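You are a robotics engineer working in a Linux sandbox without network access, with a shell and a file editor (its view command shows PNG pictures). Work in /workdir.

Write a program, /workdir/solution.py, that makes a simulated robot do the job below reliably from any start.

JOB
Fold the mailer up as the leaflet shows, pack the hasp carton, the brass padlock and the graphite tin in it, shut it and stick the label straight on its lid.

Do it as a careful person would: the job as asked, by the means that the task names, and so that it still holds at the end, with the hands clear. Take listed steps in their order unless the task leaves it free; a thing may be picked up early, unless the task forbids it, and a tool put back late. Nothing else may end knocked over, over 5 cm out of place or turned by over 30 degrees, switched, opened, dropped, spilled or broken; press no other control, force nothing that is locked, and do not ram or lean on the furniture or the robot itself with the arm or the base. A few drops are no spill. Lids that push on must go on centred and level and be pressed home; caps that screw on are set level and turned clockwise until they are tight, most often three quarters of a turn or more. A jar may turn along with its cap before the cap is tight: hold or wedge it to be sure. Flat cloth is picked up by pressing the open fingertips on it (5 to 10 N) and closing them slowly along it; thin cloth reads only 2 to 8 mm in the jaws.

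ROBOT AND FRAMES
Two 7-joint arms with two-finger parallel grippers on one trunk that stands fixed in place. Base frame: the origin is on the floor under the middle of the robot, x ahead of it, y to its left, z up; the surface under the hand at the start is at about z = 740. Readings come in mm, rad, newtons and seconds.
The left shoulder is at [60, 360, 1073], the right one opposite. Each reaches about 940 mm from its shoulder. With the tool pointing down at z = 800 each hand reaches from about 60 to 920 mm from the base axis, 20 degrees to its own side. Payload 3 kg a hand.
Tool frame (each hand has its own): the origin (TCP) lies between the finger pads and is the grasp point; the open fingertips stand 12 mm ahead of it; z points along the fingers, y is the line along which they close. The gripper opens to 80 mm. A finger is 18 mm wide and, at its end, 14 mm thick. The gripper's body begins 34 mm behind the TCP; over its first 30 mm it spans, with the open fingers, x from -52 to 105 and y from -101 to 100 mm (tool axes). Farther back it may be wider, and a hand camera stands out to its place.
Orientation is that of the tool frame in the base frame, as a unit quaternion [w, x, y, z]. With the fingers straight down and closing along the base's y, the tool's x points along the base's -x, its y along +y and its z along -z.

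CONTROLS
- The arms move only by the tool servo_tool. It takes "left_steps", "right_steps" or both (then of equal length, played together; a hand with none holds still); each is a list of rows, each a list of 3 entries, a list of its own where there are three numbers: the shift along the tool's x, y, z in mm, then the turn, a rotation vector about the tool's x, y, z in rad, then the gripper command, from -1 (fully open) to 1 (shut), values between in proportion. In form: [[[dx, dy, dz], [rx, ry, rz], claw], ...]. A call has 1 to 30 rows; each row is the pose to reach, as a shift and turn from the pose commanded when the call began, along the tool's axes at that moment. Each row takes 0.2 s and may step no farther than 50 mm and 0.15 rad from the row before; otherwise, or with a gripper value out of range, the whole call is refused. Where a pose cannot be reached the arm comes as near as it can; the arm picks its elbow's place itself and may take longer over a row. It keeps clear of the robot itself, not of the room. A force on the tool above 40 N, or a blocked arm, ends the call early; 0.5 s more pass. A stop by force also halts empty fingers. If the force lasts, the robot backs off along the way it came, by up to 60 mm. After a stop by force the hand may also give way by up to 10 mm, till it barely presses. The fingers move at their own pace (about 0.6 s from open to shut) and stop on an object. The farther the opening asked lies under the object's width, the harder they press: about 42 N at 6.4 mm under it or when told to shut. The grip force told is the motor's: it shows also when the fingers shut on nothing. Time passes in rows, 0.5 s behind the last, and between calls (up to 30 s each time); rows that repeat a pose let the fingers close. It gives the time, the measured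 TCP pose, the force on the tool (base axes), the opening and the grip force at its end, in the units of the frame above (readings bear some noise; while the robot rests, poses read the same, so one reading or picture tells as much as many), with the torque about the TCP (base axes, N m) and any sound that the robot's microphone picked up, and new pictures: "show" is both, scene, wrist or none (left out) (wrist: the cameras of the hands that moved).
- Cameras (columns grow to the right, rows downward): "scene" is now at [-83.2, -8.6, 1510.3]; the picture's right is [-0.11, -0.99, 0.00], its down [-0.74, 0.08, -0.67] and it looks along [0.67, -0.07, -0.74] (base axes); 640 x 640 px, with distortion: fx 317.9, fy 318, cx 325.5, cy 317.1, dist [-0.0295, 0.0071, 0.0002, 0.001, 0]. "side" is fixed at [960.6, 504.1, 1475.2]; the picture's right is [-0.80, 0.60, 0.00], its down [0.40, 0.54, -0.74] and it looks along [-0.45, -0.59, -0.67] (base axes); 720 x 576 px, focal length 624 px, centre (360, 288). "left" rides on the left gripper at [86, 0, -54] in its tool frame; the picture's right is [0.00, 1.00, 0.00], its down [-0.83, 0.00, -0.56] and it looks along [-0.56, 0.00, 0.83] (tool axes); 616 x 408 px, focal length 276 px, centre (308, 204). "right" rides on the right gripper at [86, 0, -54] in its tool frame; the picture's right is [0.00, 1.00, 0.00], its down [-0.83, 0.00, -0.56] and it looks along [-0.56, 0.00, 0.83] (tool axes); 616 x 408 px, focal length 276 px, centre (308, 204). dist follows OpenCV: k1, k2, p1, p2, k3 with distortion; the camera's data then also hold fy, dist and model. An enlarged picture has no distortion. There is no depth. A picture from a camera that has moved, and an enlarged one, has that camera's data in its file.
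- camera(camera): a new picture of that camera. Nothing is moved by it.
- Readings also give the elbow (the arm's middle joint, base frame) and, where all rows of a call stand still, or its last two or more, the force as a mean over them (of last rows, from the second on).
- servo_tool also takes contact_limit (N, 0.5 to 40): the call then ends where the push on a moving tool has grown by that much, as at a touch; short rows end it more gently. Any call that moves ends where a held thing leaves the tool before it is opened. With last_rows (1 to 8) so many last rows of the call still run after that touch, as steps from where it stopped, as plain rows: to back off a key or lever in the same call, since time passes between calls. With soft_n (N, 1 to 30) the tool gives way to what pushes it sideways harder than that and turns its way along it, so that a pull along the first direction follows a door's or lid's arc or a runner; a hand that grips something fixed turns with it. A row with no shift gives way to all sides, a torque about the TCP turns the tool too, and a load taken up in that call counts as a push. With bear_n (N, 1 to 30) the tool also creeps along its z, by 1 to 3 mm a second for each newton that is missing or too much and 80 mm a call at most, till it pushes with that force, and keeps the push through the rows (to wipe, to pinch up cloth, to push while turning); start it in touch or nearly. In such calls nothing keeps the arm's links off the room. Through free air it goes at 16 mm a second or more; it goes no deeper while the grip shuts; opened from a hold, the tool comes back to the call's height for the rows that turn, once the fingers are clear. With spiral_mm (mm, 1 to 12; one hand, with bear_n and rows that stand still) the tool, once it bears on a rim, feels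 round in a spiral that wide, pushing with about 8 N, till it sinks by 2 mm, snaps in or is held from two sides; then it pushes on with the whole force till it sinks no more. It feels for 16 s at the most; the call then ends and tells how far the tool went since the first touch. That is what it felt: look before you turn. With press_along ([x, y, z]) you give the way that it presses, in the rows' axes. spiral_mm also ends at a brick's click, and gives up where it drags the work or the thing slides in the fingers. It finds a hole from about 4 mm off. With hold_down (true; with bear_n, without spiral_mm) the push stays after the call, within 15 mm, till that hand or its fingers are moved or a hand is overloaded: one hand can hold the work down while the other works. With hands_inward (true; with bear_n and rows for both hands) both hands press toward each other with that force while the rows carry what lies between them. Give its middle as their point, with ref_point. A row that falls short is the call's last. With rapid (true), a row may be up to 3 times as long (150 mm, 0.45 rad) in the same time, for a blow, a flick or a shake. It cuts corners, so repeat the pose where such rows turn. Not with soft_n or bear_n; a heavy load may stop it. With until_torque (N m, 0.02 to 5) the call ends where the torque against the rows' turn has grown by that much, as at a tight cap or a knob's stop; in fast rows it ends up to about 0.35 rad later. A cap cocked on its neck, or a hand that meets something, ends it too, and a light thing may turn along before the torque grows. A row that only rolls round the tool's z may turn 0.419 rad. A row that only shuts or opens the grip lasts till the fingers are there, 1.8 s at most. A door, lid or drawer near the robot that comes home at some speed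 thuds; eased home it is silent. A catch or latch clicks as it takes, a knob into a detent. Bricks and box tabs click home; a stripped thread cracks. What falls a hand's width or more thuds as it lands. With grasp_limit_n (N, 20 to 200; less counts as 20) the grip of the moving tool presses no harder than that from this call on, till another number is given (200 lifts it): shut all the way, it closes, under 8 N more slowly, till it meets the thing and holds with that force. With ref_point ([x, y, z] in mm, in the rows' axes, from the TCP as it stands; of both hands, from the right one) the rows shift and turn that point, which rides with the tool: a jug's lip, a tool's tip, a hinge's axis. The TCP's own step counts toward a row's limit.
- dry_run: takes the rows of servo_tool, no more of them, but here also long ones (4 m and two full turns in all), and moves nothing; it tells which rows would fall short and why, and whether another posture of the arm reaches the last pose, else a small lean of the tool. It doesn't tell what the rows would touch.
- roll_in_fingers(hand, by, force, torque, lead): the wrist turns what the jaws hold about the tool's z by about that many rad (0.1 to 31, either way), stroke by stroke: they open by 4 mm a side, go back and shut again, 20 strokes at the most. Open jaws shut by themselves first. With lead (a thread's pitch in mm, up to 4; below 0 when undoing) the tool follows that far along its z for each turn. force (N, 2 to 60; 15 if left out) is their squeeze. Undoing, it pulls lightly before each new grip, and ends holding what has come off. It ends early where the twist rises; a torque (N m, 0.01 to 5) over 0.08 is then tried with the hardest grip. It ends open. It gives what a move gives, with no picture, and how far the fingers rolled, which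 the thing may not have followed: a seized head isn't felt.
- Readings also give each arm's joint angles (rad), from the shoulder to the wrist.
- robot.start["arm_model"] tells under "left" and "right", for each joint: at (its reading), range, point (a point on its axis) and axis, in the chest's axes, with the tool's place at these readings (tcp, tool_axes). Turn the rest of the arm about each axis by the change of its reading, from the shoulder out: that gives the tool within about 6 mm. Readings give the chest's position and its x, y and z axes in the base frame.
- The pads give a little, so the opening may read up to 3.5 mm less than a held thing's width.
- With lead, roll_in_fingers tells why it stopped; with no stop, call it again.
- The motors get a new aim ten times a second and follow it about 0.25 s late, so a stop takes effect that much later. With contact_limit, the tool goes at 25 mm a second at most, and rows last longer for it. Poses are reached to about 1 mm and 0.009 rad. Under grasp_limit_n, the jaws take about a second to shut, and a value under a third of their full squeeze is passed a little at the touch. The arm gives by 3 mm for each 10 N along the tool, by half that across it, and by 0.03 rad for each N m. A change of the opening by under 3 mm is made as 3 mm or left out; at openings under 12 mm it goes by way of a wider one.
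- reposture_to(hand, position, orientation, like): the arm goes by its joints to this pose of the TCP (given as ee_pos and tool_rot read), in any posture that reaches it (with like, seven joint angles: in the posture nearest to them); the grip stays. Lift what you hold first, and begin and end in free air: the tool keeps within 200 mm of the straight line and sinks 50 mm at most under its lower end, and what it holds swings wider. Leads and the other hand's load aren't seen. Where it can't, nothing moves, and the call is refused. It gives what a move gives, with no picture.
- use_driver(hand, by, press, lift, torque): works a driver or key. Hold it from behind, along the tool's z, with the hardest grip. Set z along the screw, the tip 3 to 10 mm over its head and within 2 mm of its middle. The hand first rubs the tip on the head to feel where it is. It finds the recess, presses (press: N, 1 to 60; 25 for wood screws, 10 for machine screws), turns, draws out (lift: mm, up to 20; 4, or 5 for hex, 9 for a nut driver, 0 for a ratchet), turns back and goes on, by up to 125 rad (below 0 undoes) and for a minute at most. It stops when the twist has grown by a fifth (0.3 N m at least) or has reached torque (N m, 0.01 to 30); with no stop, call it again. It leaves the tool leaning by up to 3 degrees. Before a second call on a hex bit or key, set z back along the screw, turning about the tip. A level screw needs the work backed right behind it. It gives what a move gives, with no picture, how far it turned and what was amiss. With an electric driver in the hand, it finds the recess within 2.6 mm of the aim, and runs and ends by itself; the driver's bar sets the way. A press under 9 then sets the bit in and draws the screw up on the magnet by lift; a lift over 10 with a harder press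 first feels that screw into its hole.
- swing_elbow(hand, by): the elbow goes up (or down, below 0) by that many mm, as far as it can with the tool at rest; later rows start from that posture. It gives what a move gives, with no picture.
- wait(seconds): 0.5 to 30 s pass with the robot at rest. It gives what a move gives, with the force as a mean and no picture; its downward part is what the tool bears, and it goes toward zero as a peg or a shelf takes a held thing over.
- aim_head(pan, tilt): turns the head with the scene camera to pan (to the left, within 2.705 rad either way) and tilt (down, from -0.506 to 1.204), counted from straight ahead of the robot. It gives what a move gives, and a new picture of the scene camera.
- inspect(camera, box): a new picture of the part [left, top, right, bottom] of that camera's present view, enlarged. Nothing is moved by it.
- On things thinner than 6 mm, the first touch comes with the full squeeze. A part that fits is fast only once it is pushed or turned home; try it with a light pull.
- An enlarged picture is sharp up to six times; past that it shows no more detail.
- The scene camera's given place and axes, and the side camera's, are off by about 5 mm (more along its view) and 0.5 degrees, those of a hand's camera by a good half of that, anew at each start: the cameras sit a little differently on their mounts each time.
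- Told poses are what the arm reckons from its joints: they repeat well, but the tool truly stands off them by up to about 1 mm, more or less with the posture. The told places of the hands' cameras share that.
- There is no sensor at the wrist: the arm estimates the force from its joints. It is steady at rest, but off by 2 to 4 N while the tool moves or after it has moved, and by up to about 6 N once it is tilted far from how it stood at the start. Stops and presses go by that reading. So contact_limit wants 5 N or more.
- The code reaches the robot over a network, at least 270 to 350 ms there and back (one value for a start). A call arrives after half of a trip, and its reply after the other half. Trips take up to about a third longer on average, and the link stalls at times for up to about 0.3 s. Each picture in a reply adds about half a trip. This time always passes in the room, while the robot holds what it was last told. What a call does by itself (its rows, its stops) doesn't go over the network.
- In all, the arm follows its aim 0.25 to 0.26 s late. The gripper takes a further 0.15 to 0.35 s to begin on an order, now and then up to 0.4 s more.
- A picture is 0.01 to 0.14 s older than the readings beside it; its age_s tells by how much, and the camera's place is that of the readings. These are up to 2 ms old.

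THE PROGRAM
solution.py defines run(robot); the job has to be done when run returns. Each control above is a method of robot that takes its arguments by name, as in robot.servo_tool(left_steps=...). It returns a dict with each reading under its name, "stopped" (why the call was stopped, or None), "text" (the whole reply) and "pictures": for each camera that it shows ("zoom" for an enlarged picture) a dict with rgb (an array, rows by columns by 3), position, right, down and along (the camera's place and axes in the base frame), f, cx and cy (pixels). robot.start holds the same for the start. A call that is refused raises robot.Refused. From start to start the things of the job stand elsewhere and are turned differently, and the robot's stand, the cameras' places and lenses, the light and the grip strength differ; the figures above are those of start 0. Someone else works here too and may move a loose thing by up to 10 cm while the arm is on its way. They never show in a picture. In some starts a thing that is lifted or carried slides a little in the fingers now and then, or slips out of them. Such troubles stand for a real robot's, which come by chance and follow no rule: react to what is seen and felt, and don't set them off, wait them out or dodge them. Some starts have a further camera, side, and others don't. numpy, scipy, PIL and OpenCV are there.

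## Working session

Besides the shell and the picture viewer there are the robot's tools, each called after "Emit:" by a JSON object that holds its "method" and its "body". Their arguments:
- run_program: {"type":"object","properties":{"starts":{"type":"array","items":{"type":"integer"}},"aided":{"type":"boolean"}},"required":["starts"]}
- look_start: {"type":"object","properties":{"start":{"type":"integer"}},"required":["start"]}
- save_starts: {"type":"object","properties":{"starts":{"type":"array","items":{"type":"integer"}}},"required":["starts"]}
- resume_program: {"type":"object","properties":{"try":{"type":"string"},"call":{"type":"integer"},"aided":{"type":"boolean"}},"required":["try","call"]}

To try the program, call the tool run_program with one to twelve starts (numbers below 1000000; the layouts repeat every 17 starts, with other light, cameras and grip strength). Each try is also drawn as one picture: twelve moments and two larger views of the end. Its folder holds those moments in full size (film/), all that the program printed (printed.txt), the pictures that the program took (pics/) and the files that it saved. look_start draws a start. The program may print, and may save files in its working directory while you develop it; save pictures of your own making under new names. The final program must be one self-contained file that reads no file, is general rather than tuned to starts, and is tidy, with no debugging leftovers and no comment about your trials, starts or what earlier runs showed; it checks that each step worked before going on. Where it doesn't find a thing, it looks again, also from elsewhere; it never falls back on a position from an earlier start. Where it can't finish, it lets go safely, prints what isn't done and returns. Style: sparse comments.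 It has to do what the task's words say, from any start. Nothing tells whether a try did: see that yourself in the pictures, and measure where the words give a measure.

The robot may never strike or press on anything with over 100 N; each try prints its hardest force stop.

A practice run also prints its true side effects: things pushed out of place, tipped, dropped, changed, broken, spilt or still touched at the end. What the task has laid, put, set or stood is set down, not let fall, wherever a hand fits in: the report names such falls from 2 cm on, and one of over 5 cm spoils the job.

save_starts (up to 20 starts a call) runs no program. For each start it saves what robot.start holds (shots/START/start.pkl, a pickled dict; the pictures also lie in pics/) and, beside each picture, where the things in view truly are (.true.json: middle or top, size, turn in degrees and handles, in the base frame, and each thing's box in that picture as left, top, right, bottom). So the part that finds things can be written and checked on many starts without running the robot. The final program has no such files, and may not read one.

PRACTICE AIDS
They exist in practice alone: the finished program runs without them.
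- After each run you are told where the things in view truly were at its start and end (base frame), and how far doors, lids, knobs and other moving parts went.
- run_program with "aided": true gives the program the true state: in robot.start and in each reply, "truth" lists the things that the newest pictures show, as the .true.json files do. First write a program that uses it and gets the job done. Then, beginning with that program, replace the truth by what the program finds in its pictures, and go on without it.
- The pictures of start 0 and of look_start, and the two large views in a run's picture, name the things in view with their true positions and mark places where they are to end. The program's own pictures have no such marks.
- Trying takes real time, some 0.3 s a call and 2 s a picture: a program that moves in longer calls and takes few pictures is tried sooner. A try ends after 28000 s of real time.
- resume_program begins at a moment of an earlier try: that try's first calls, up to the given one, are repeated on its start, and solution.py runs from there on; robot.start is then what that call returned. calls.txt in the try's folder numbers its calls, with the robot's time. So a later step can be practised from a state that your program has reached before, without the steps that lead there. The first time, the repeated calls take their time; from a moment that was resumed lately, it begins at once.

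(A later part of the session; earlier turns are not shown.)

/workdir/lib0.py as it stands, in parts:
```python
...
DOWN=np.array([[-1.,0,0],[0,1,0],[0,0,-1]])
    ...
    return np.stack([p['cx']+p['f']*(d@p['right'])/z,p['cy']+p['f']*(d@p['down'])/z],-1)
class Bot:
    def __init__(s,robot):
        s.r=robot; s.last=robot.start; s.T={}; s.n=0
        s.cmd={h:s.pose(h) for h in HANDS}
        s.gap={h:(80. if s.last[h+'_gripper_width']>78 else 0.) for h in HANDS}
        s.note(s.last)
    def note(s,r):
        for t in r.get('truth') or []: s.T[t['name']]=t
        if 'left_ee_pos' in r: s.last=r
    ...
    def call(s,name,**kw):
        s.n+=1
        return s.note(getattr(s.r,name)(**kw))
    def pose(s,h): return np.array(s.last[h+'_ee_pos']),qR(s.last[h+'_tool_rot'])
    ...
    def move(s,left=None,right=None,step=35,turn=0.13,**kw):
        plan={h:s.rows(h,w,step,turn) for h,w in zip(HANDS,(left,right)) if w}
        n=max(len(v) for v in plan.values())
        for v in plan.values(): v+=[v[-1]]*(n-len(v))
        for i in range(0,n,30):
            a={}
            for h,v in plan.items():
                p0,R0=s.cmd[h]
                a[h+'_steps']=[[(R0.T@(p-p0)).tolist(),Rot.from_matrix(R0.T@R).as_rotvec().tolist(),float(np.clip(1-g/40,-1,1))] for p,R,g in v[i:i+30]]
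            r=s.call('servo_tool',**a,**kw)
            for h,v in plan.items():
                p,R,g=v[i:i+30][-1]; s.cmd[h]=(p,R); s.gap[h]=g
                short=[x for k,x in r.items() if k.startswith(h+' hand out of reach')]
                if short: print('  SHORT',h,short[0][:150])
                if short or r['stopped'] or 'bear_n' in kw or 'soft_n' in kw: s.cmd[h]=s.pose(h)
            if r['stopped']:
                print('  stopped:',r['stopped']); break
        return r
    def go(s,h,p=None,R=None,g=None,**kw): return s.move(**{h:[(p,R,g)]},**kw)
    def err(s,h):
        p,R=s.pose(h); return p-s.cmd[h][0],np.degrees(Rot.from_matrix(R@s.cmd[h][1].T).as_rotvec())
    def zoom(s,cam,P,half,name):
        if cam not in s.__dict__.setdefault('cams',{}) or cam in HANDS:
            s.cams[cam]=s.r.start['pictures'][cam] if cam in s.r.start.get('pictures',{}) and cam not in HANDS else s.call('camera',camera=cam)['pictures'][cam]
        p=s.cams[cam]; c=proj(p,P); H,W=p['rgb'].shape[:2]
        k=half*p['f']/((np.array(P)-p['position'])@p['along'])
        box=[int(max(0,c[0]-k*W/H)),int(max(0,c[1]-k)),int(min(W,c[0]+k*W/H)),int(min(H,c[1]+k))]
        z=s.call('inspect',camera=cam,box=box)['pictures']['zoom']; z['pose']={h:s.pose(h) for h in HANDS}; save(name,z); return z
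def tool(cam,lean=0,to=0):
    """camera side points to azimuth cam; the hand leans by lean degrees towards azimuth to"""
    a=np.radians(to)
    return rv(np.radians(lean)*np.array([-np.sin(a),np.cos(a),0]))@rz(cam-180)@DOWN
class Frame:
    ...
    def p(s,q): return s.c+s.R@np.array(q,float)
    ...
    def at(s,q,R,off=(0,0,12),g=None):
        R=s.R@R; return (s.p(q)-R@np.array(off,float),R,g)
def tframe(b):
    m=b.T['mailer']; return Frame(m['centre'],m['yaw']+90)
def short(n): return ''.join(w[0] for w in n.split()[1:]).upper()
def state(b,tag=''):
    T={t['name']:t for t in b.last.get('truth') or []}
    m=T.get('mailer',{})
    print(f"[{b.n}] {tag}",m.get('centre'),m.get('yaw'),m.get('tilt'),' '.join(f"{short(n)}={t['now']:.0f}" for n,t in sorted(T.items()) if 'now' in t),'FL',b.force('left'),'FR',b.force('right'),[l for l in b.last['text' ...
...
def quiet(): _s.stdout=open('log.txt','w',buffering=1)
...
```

View /workdir/tmp/a.png

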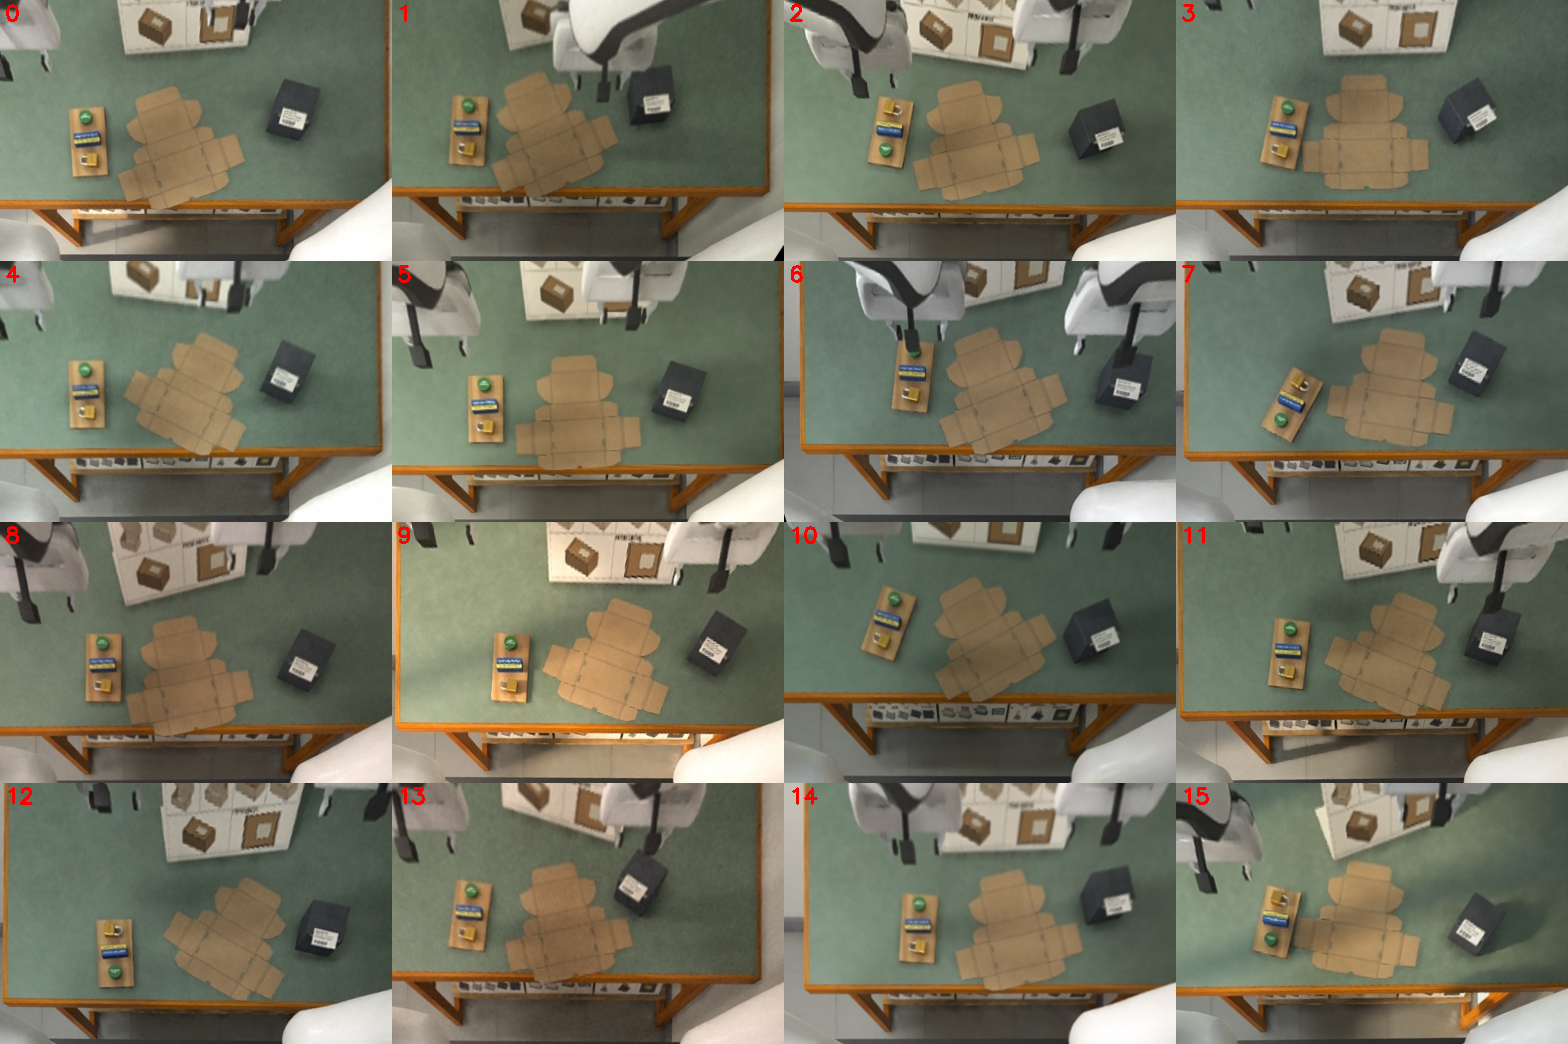

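```bash
cd /workdir
cat >> lib0.py <<'EOF'
def wallpt(hinge,out,th,r,thick=1.5):
    """point on the outer face of a panel; hinge point, flat direction out, angle th"""
    t=np.radians(th); o=np.array(out,float); up=np.array([0,0,1.])
    return np.array(hinge,float)+r*(o*np.cos(t)+up*np.sin(t))+thick*(o*np.sin(t)-up*np.cos(t))
EOF
cat > solution.py <<'EOF'
import sys; sys.path.insert(0,'/workdir')
from lib0 import *
def run(robot):
    quiet()
    b=Bot(robot); F=tframe(b); G=Frame([343+59,F.c[1]-15],0)
    RR=tool(0); RL=tool(180,45,180)
    b.move(right=[F.at([40,0,120],tool(-90),g=80),F.at([40,0,100],RR),F.at([40,0,8],RR)],left=[G.at([-140,250,200],DOWN,g=0)])
    b.move(right=[F.at([40,0,-1],RR)],step=4); state(b,'press')
    b.move(right=[G.at([40,0,-1],RR)],step=12,turn=0.05); state(b,'dragged')
    b.call('camera',camera='scene'); F=tframe(b); K=(-8.7,0,12); V=30
    b.move(left=[F.at([-135,V+100,60],RL,K),F.at([-130,V,-25],RL,K),F.at([-95,V,-25],RL,K)]); state(b,'under')
    b.zoom('side',F.p([-50,0,30]),150,'s0')
    H=[-56.5,V,1.5]; O=[-1,0,0]
    for z in (-15,-10,0,10):
        b.move(left=[F.at([-92,V,z],RL,K)]); state(b,f'z{z}'); print(b.err('left'))
    back=F.at([-110,V,-5],RL,K)
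    for th in (45,70,90,110,130,150):
        b.move(left=[F.at(wallpt(H,O,t,40),RL,K) for t in list(range(45,th,10))+[th]],step=10); state(b,f'th{th}'); print(b.err('left'))
        if th==110: b.zoom('side',F.p([-50,0,30]),150,'s1')
        b.move(left=[F.at(wallpt(H,O,t,40),RL,K) for t in range(th,44,-10)]+[back],step=10); state(b,'  rel')
    for i in range(3): b.call('wait',seconds=10); state(b)
EOF
```

```text
(no output)
```

Emit:
{"method": "run_program", "body": {"starts": [3], "aided": true}}

```text
start 3: the program ran to its end; ended at 70 s after 26 calls; force stops 3, the hardest at 130 N; side effects: lo box is still touched; picture: runs/014_start3/film.png
truly, at the start (base frame, mm): mailer middle [504.0, -64.0, 741.0], turned -89.0 degrees; hasp carton middle [578.0, 211.0, 757.0], turned -99.0 degrees; mailer inside top [508.0, -64.0, 743.0], turned -89.0 degrees; brass padlock middle [510.0, 227.0, 757.0], turned -18.0 degrees; graphite tin middle [648.0, 196.0, 757.0], turned -102.0 degrees; label middle [571.0, -422.0, 816.0], turned -58.0 degrees; order board middle [578.0, 211.0, 744.0], turned -102.0 degrees; mailer right back ear middle [591.0, -177.0, 741.0], turned to 0.0 degrees (shut 90.0, open 0.0); mailer right lid wing middle [677.0, -163.0, 741.0], turned to 0.0 degrees (shut 90.0, open 0.0); mailer left inner wall middle [500.0, 122.0, 741.0], turned to 0.0 degrees (shut 90.0, open 0.0); label feeder middle [620.0, -391.0, 777.0], turned -58.0 degrees; mailer left back ear middle [586.0, 53.0, 741.0], turned to 0.0 degrees (shut 90.0, open 0.0); mailer left lid wing middle [672.0, 43.0, 741.0], turned to 0.0 degrees (shut 90.0, open 0.0); mailer left wall top middle [501.0, 91.0, 741.0], turned to 0.0 degrees (shut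 90.0, open 0.0); mailer right wall top middle [508.0, -219.0, 741.0], turned to 0.0 degrees (shut 90.0, open 0.0); mailer right inner wall middle [509.0, -251.0, 741.0], turned to 0.0 degrees (shut 90.0, open 0.0)
truly, at the end (base frame, mm): mailer middle [459.0, -81.0, 742.0], turned -90.0 degrees; hasp carton middle [578.0, 211.0, 757.0], turned -99.0 degrees; mailer inside top [463.0, -81.0, 743.0], turned -90.0 degrees; brass padlock middle [510.0, 227.0, 757.0], turned -18.0 degrees; graphite tin middle [648.0, 196.0, 757.0], turned -102.0 degrees; label middle [571.0, -422.0, 816.0], turned -58.0 degrees; mailer front wall middle [374.0, -80.0, 744.0], turned to 5.7 degrees (shut 90.0, open 0.0); mailer left front ear middle [375.0, 34.0, 744.0], turned to 0.1 degrees (shut 90.0, open 0.0); mailer back wall middle [545.0, -81.0, 742.0], turned to -0.0 degrees (shut 90.0, open 0.0); mailer left outer wall middle [460.0, 42.0, 742.0], turned to 0.1 degrees (shut 90.0, open 0.0); mailer right outer wall middle [458.0, -203.0, 742.0], turned to 0.5 degrees (shut 90.0, open 0.0); mailer right front ear middle [374.0, -195.0, 744.0], turned to 0.4 degrees (shut 90.0, open 0.0); mailer left back ear middle [544.0, 34.0, 742.0], turned to 0.1 degrees (shut 90.0, open 0.0); mailer right back ear middle [543.0, -196.0, 742.0], turned to 0.4 degrees (shut 90.0, open 0.0); mailer left wall top middle [460.0, 74.0, 742.0], turned to -0.0 degrees (shut 90.0, open 0.0); mailer right wall top middle [458.0, -236.0, 742.0], turned to -0.0 degrees (shut 90.0, open 0.0)
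truly, parts that move: mailer right back ear turns from 90 (shut) to 0 (open) degrees: 0 at the start, 0 to 0.5 on the way, 0.4 at the end; mailer right lid wing turns from 90 (shut) to 0 (open) degrees: 0 at the start, 0 to 0 on the way, 0 at the end; mailer left inner wall turns from 90 (shut) to 0 (open) degrees: 0 at the start, 0 to 0 on the way, 0 at the end; mailer left back ear turns from 90 (shut) to 0 (open) degrees: 0 at the start, 0 to 0.1 on the way, 0.1 at the end; mailer left lid wing turns from 90 (shut) to 0 (open) degrees: 0 at the start, 0 to 0 on the way, 0 at the end; mailer left wall top turns from 90 (shut) to 0 (open) degrees: 0 at the start, 0 to 0 on the way, -0 at the end; mailer right wall top turns from 90 (shut) to 0 (open) degrees: 0 at the start, 0 to 0 on the way, -0 at the end; mailer right inner wall turns from 90 (shut) to 0 (open) degrees: 0 at the start, 0 to 0 on the way, 0 at the end
```

```bash
cd /workdir; ./lg; ./mont 2 500 's?.png'
```

```text
[2] press [505, -64, 741] -89 0 FL [-0.3 -1.1 1. ] FR [-1.8 -2. 8.6] 
[3] dragged [440, -71, 741] -90 0 FL [ 0. -0.7 0.9] FR [ 6. -0.3 8. ] 
 SHORT left row 11 (row 11: the arm would meet the robot's body; short by 32 mm and 0 rad)
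[5] under [440, -71, 741] -90 0 FL [-0.5 0.9 1.5] FR [ 4.3 -1.1 9.1] 
 SHORT left row 1 (row 1: the arm would meet the robot's body; short by 22 mm and 0 rad)
[7] z-15 [440, -71, 741] -90 0 FL [-0.4 0.6 0.8] FR [ 4. -1.3 8.8] 
(([0., 0., 0.]), ([0., 0., 0.]))
 SHORT left row 1 (row 1: the arm would meet the robot's body; short by 23 mm and 0 rad)
[8] z-10 [440, -71, 741] -90 0 FL [-0.4 0.5 0.9] FR [ 4.1 -1.3 9. ] 
(([0., 0., 0.]), ([0., 0., 0.]))
 stopped: stopped in row 2 (left hand): the force on the tool passed its limit at 130 N (the readings are from after the stop); the commanded pose is now the measured one
[9] z0 [446, -74, 741] -89 0 FW=1 FL [-3.1 0.8 3.5] FR [ 1.3 -1.2 -0.3] 
(([0., 0., 0.]), ([0., 0., 0.]))
 stopped: stopped in row 1 (left hand): the force on the tool passed its limit at 47 N (the readings are from after the stop); the commanded pose is now the measured one
[10] z10 [447, -74, 742] -89 0 FW=1 FL [-4.6 1.3 1.2] FR [ 1.2 -1.6 -0.5] 
(([0., 0., 0.]), ([0., 0., 0.]))
 stopped: stopped in row 4 (left hand): the force on the tool passed its limit at 46 N (the readings are from after the stop); the commanded pose is now the measured one
[11] th45 [448, -75, 742] -89 0 FW=2 FL [-2.1 1.7 -1.2] FR [ 1. -1.6 0.4] 
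(([0., 0., 0.]), ([0., 0., 0.]))
 SHORT left row 9 (row 9: the arm would meet the robot's body; short by 3 mm and 0 rad)
[12] rel [459, -81, 742] -90 0 FW=6 FL [ 1. -0.9 0. ] FR [ 1.8 -2.3 -0.1] 
 SHORT left row 5 (row 5: the arm would meet the robot's body; short by 7 mm and 0 rad)
[13] th70 [459, -81, 742] -90 0 FW=6 FL [ 0.5 0.1 -0.3] FR [ 1.2 -2.1 -0.2] 
(([0., 0., 0.]), ([0., 0., 0.]))
 SHORT left row 1 (row 1: the arm would meet the robot's body; short by 8 mm and 0 rad)
[14] rel [459, -81, 742] -90 0 FW=6 FL [ 0.5 0.1 -0.4] FR [ 1.2 -2.1 -0.4] 
 SHORT left row 2 (row 2: the arm would meet the robot's body; short by 6 mm and 0 rad)
[15] th90 [459, -81, 742] -90 0 FW=6 FL [ 0.7 0.1 -1.5] FR [ 0.9 -1.9 0.1] 
(([0., 0., 0.]), ([0., 0., 0.]))
 SHORT left row 1 (row 1: the arm would meet the robot's body; short by 8 mm and 0 rad)
[16] rel [459, -81, 742] -90 0 FW=6 FL [ 0.6 0.3 -1.5] FR [ 0.9 -2. -0.1] 
 SHORT left row 2 (row 2: the arm would meet the robot's body; short by 6 mm and 0 rad)
[17] th110 [459, -81, 742] -90 0 FW=6 FL [ 0.2 -1.5 0.1] FR [ 0.8 -2. 0. ] 
(([0., 0., 0.]), ([0., 0., 0.]))
 SHORT left row 1 (row 1: the arm would meet the robot's body; short by 8 mm and 0 rad)
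[19] rel [459, -81, 742] -90 0 FW=6 FL [ 0.2 -1.5 0. ] FR [ 0.9 -2.1 -0.2] 
 SHORT left row 2 (row 2: the arm would meet the robot's body; short by 5 mm and 0 rad)
[20] th130 [459, -81, 742] -90 0 FW=6 FL [-0.3 -0.4 -0.8] FR [ 1. -2.2 -0.3] 
(([0., 0., 0.]), ([0., 0., 0.]))
 SHORT left row 1 (row 1: the arm would meet the robot's body; short by 9 mm and 0 rad)
[21] rel [459, -81, 741] -90 0 FW=6 FL [-0.3 -0.4 -0.7] FR [ 1. -2.2 0. ] 
 SHORT left row 2 (row 2: the arm would meet the robot's body; short by 6 mm and 0 rad)
[22] th150 [459, -81, 742] -90 0 FW=6 FL [1. 0.8 0.8] FR [ 0.9 -2. -0.1] 
(([0., 0., 0.]), ([0., 0., 0.]))
 SHORT left row 1 (row 1: the arm would meet the robot's body; short by 9 mm and 0 rad)
[23] rel [459, -81, 742] -90 0 FW=6 FL [1. 0.7 0.8] FR [ 0.9 -2.1 -0.2] 
[24] [459, -81, 742] -90 0 FW=6 FL [1.1 0.8 0.8] FR [ 1. -1.9 -0.1] 
[25] [459, -81, 742] -90 0 FW=6 FL [1. 0.8 0.8] FR [ 1. -2. 0.] 
[26] [459, -81, 742] -90 0 FW=6 FL [1. 0.9 0.8] FR [ 0.9 -2.1 -0.2] 
```

```bash
cd /workdir
python3 - <<'EOF'
s=open('lib0.py').read()
s=s.replace("""            if r['stopped']:
                print('  stopped:',r['stopped']); break
""","""            if r['stopped']:
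                print('  stopped:',r['stopped'][:110])
                if 'contact_limit' not in kw: raise Abort
                break
""").replace("if short: print('  SHORT',h,short[0][:150])","if short: print('  SHORT',h,short[0][:150]); raise Abort").replace("class Bot:","class Abort(Exception): pass\nclass Bot:")
s+='''
def dev(f):
    def run(robot):
        quiet(); b=Bot(robot)
        try: f(b)
        except Abort: state(b,'ABORT')
    return run
'''
open('lib0.py','w').write(s)
EOF
cat > solution.py <<'EOF'
import sys; sys.path.insert(0,'/workdir')
from lib0 import *
@dev
def run(b):
    F=tframe(b); G=Frame([419+59,F.c[1]],0)
    RR=tool(0); RL=tool(0,35,180)
    b.move(right=[F.at([40,0,120],tool(-90),g=80),F.at([40,0,100],RR),F.at([40,0,8],RR)],left=[G.at([-100,300,200],tool(90),g=0),G.at([-140,250,150],RL)])
    b.move(right=[F.at([40,0,-3],RR)],step=4); state(b,'press')
    for k in range(1,5):
        M=Frame(F.c+(G.c-F.c)*k/4,F.yaw+(G.yaw-F.yaw)*k/4)
        b.move(right=[M.at([40,0,-3],RR)],step=6,turn=0.05); state(b,'dragged'); print(M.c,M.yaw-90,b.err('right'))
    b.call('camera',camera='scene'); F=tframe(b); K=(8.7,0,12); V=60
    if F.c[0]>G.c[0]+15: return
    b.move(left=[F.at([-140,V+100,60],RL,K),F.at([-135,V,30],RL,K),F.at([-130,V,-20],RL,K),F.at([-105,V,-20],RL,K)]); state(b,'under')
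    b.zoom('side',F.p([-50,0,30]),150,'s0')
    H=[-56.5,V,1.5]; O=[-1,0,0]
    for u,z in ((-104,-12),(-103,-5),(-100,2),(-96,10),(-90,20)):
        b.move(left=[F.at([u,V,z],RL,K)]); state(b,f'z{z}'); print(b.err('left'))
    back=F.at([-118,V,-5],RL,K)
    for th in (45,70,90,110,130,150):
        b.move(left=[F.at(wallpt(H,O,t,42),RL,K) for t in list(range(35,th,10))+[th]],step=10); state(b,f'th{th}'); print(b.err('left'))
        if th==110: b.zoom('side',F.p([-50,0,30]),150,'s1')
        b.move(left=[F.at(wallpt(H,O,t,42),RL,K) for t in range(th,34,-10)]+[back],step=10); state(b,'  rel')
    for i in range(3): b.call('wait',seconds=10); state(b)
EOF
```

```text
(no output)
```

Emit:
{"method": "run_program", "body": {"starts": [16], "aided": true}}

```text
start 16: the program ran to its end; ended at 12 s after 4 calls; force stops 1, the hardest at 40 N; side effects: lo box is still touched; picture: runs/015_start16/film.png
truly, at the start (base frame, mm): mailer middle [541.0, -78.0, 741.0], turned -81.0 degrees; hasp carton middle [680.0, 253.0, 757.0], turned -69.0 degrees; mailer inside top [545.0, -78.0, 743.0], turned -81.0 degrees; brass padlock middle [613.0, 232.0, 757.0], turned 12.0 degrees; graphite tin middle [749.0, 275.0, 757.0], turned -72.0 degrees; label middle [675.0, -374.0, 816.0], turned -122.0 degrees; mailer right back ear middle [641.0, -179.0, 741.0], turned to 0.0 degrees (shut 90.0, open 0.0); mailer right lid wing middle [725.0, -155.0, 741.0], turned to 0.0 degrees (shut 90.0, open 0.0); mailer right wall top middle [564.0, -231.0, 741.0], turned to 0.0 degrees (shut 90.0, open 0.0); mailer right outer wall middle [559.0, -199.0, 741.0], turned to -0.0 degrees (shut 90.0, open 0.0); mailer right inner wall middle [569.0,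 -263.0, 741.0], turned to 0.0 degrees (shut 90.0, open 0.0); mailer back wall middle [625.0, -65.0, 741.0], turned to -0.0 degrees (shut 90.0, open 0.0); label feeder middle [725.0, -405.0, 777.0], turned -122.0 degrees; order board middle [680.0, 253.0, 744.0], turned -72.0 degrees; mailer lid middle [708.0, -53.0, 741.0], turned to -0.0 degrees (shut 90.0, open 0.0); mailer right front ear middle [475.0, -204.0, 741.0], turned to -0.0 degrees (shut 90.0, open 0.0)
truly, at the end (base frame, mm): mailer middle [517.0, -78.0, 741.0], turned -84.0 degrees; hasp carton middle [680.0, 253.0, 757.0], turned -69.0 degrees; mailer inside top [521.0, -78.0, 743.0], turned -84.0 degrees; brass padlock middle [613.0, 232.0, 757.0], turned 12.0 degrees; graphite tin middle [749.0, 275.0, 757.0], turned -72.0 degrees; label middle [675.0, -374.0, 816.0], turned -122.0 degrees; mailer back wall middle [603.0, -69.0, 741.0], turned to -0.0 degrees (shut 90.0, open 0.0); mailer front wall middle [433.0, -87.0, 742.0], turned to 0.0 degrees (shut 90.0, open 0.0); mailer left back ear middle [589.0, 45.0, 742.0], turned to 0.0 degrees (shut 90.0, open 0.0); mailer right back ear middle [613.0, -184.0, 742.0], turned to 0.0 degrees (shut 90.0, open 0.0); mailer left outer wall middle [504.0, 43.0, 742.0], turned to 0.0 degrees (shut 90.0, open 0.0); mailer right outer wall middle [530.0, -200.0, 742.0], turned to 0.0 degrees (shut 90.0, open 0.0); mailer lid middle [686.0, -60.0, 742.0], turned to 0.0 degrees (shut 90.0, open 0.0); mailer left wall top middle [501.0, 76.0, 742.0], turned to -0.0 degrees (shut 90.0, open 0.0); mailer right wall top middle [534.0, -232.0, 742.0], turned to 0.0 degrees (shut 90.0, open 0.0); mailer left front ear middle [422.0, 27.0, 742.0], turned to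 0.0 degrees (shut 90.0, open 0.0)
truly, parts that move: mailer right back ear turns from 90 (shut) to 0 (open) degrees: 0 at the start, 0 to 0 on the way, 0 at the end; mailer right lid wing turns from 90 (shut) to 0 (open) degrees: 0 at the start, 0 to 0 on the way, 0 at the end; mailer right wall top turns from 90 (shut) to 0 (open) degrees: 0 at the start, 0 to 0 on the way, 0 at the end; mailer right outer wall turns from 90 (shut) to 0 (open) degrees: -0 at the start, -0 to -0 on the way, 0 at the end; mailer right inner wall turns from 90 (shut) to 0 (open) degrees: 0 at the start, 0 to 0 on the way, 0 at the end; mailer back wall turns from 90 (shut) to 0 (open) degrees: -0 at the start, -0 to -0 on the way, -0 at the end; mailer lid turns from 90 (shut) to 0 (open) degrees: -0 at the start, -0 to -0 on the way, 0 at the end; mailer right front ear turns from 90 (shut) to 0 (open) degrees: -0 at the start, -0 to -0 on the way, -0 at the end
```

```bash
cd /workdir; ./lg; ./mont 2 500 's?.png'
```

```text
[2] press [541, -78, 741] -81 0 FL [-0.1 1.8 -1.2] FR [-5.2 -3.8 14. ] 
[3] dragged [531, -78, 741] -83 0 FL [-0.1 1.7 -1.2] FR [ 2.6 -0.7 13. ] 
[525.2 -78. 740. ] -83.25 (([4. , 0.4, 6.5]), ([ 0. , -0.3, 0. ]))
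 stopped: stopped in row 3 (right hand): the force on the tool passed its limit at 40 N (the readings are from after the
[4] ABORT [517, -78, 741] -84 0 FL [-0.2 1.5 -0.9] FR [-0.7 0.1 -0.8] Traceback (most recent call last):
  File "/workdir/./mont", line 17, in <module>
    cv2.imwrite('tmp/a.png',np.vstack(rows))
                            ~~~~~~~~~^^^^^^
    return _nx.concatenate(arrs, 0, dtype=dtype, casting=casting)
           ~~~~~~~~~~~~~~~^^^^^^^^^^^^^^^^^^^^^^^^^^^^^^^^^^^^^^^
ValueError: need at least one array to concatenate
```

```bash
cd /workdir; cat > solution.py <<'EOF'
import sys; sys.path.insert(0,'/workdir')
from lib0 import *
@dev
def run(b):
    F=tframe(b); G=Frame([419+59,F.c[1]],0)
    RR=tool(0); RL=tool(0,35,180)
    b.move(right=[F.at([40,0,120],tool(-90),g=80),F.at([40,0,100],RR),F.at([40,0,6],RR)],left=[G.at([-100,300,200],tool(90),g=0),G.at([-140,250,150],RL)])
    b.move(right=[(None,)]*5,bear_n=7); state(b,'press')
    for k in range(1,5):
        M=Frame(F.c+(G.c-F.c)*k/4,F.yaw+(G.yaw-F.yaw)*k/4)
        p,R,_=M.at([40,0,-3],RR); p[2]=b.cmd['right'][0][2]
        b.move(right=[(p,R)],step=6,turn=0.05,bear_n=7); state(b,'dragged'); print(M.c,M.yaw-90,b.pose('right')[0],p)
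    b.move(right=[(None,)]*4,bear_n=14,hold_down=True); state(b,'press')
    b.call('camera',camera='scene'); F=tframe(b); K=(8.7,0,12); V=60
    if F.c[0]>G.c[0]+15: return
    b.move(left=[F.at([-140,V+100,60],RL,K),F.at([-135,V,30],RL,K),F.at([-130,V,-20],RL,K),F.at([-105,V,-20],RL,K)]); state(b,'under')
    b.zoom('side',F.p([-50,0,30]),150,'s0')
    H=[-56.5,V,1.5]; O=[-1,0,0]
    for u,z in ((-104,-12),(-103,-5),(-100,2),(-96,10),(-90,20)):
        b.move(left=[F.at([u,V,z],RL,K)]); state(b,f'z{z}'); print(b.err('left'))
    back=F.at([-118,V,-5],RL,K)
    for th in (45,70,90,110,130,150):
        b.move(left=[F.at(wallpt(H,O,t,42),RL,K) for t in list(range(35,th,10))+[th]],step=10); state(b,f'th{th}'); print(b.err('left'))
        if th==110: b.zoom('side',F.p([-50,0,30]),150,'s1')
        b.move(left=[F.at(wallpt(H,O,t,42),RL,K) for t in range(th,34,-10)]+[back],step=10); state(b,'  rel')
    for i in range(3): b.call('wait',seconds=10); state(b)
EOF
```

```text
(no output)
```

Emit:
{"method": "run_program", "body": {"starts": [16], "aided": true}}

```text
start 16: the program ran to its end; ended at 16 s after 8 calls; force stops 0; side effects: lo box is still touched; picture: runs/016_start16/film.png
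truly, at the start (base frame, mm): mailer middle [541.0, -78.0, 741.0], turned -81.0 degrees; hasp carton middle [680.0, 253.0, 757.0], turned -69.0 degrees; mailer inside top [545.0, -78.0, 743.0], turned -81.0 degrees; brass padlock middle [613.0, 232.0, 757.0], turned 12.0 degrees; graphite tin middle [749.0, 275.0, 757.0], turned -72.0 degrees; label middle [675.0, -374.0, 816.0], turned -122.0 degrees; mailer right back ear middle [641.0, -179.0, 741.0], turned to 0.0 degrees (shut 90.0, open 0.0); mailer right lid wing middle [725.0, -155.0, 741.0], turned to 0.0 degrees (shut 90.0, open 0.0); mailer right wall top middle [564.0, -231.0, 741.0], turned to 0.0 degrees (shut 90.0, open 0.0); mailer right outer wall middle [559.0, -199.0, 741.0], turned to -0.0 degrees (shut 90.0, open 0.0); mailer right inner wall middle [569.0, -263.0, 741.0], turned to 0.0 degrees (shut 90.0, open 0.0); mailer back wall middle [625.0, -65.0, 741.0], turned to -0.0 degrees (shut 90.0, open 0.0); label feeder middle [725.0, -405.0, 777.0], turned -122.0 degrees; order board middle [680.0, 253.0, 744.0], turned -72.0 degrees; mailer lid middle [708.0, -53.0, 741.0], turned to -0.0 degrees (shut 90.0, open 0.0); mailer right front ear middle [475.0, -204.0, 741.0], turned to -0.0 degrees (shut 90.0, open 0.0)
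truly, at the end (base frame, mm): mailer middle [501.0, -79.0, 741.0], turned -85.0 degrees; hasp carton middle [680.0, 253.0, 757.0], turned -69.0 degrees; mailer inside top [505.0, -79.0, 743.0], turned -85.0 degrees; brass padlock middle [613.0, 232.0, 757.0], turned 12.0 degrees; graphite tin middle [749.0, 275.0, 757.0], turned -72.0 degrees; label middle [675.0, -374.0, 816.0], turned -122.0 degrees; mailer back wall middle [586.0, -72.0, 741.0], turned to 0.0 degrees (shut 90.0, open 0.0); mailer front wall middle [416.0, -87.0, 742.0], turned to 0.0 degrees (shut 90.0, open 0.0); mailer right outer wall middle [511.0, -201.0, 742.0], turned to 0.0 degrees (shut 90.0, open 0.0); mailer left outer wall middle [490.0, 43.0, 742.0], turned to 0.0 degrees (shut 90.0, open 0.0); mailer right back ear middle [594.0, -187.0, 742.0], turned to 0.0 degrees (shut 90.0, open 0.0); mailer left back ear middle [575.0, 42.0, 742.0], turned to 0.0 degrees (shut 90.0, open 0.0); mailer lid middle [669.0, -65.0, 741.0], turned to 0.0 degrees (shut 90.0, open 0.0); mailer right front ear middle [426.0, -201.0, 742.0], turned to 0.0 degrees (shut 90.0, open 0.0); mailer left front ear middle [407.0, 28.0, 742.0], turned to 0.0 degrees (shut 90.0, open 0.0); mailer right wall top middle [514.0, -234.0, 742.0], turned to -0.0 degrees (shut 90.0, open 0.0)
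truly, parts that move: mailer right back ear turns from 90 (shut) to 0 (open) degrees: 0 at the start, 0 to 0 on the way, 0 at the end; mailer right lid wing turns from 90 (shut) to 0 (open) degrees: 0 at the start, 0 to 0 on the way, 0 at the end; mailer right wall top turns from 90 (shut) to 0 (open) degrees: 0 at the start, 0 to 0 on the way, -0 at the end; mailer right outer wall turns from 90 (shut) to 0 (open) degrees: -0 at the start, -0 to -0 on the way, 0 at the end; mailer right inner wall turns from 90 (shut) to 0 (open) degrees: 0 at the start, 0 to 0 on the way, 0 at the end; mailer back wall turns from 90 (shut) to 0 (open) degrees: -0 at the start, -0 to -0 on the way, 0 at the end; mailer lid turns from 90 (shut) to 0 (open) degrees: -0 at the start, -0 to -0 on the way, 0 at the end; mailer right front ear turns from 90 (shut) to 0 (open) degrees: -0 at the start, -0 to -0 on the way, 0 at the end
```

```bash
cd /workdir; ./lg; ./mont 2 500 's?.png' 2>/dev/null
```

```text
[2] press [541, -78, 741] -81 0 FL [-0.4 1.2 -0.7] FR [-3. -1. 6.7] 
[3] dragged [532, -78, 741] -82 0 FL [-0.2 1.2 -0.7] FR [ 0.9 -0.2 7.1] 
[525.2 -78. 740. ] -83.25 [565.8 -73.6 755.4] [565. -73.3 755.3]
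[4] dragged [522, -79, 741] -83 0 FL [-0.5 0.9 -0.8] FR [ 2.5 -0.5 8.1] 
[509.5 -78. 740. ] -85.5 [550.9 -74.7 755.5] [549.4 -74.9 755.4]
[5] dragged [511, -79, 741] -84 0 FL [-0.5 0.8 -0.8] FR [2. 1.2 5.8] 
[493.8 -78. 740. ] -87.75 [532.8 -76.4 755.4] [533.7 -76.4 755.5]
[6] dragged [501, -79, 741] -85 0 FL [-0.5 1. -0.8] FR [ 1.3 -0.7 5.6] 
[478. -78. 740.] -90 [517.9 -78.1 755.3] [518. -78. 755.4]
[7] press [501, -79, 741] -85 0 FL [-0.5 0.9 -0.8] FR [-2.6 -2.7 16.1] 
```

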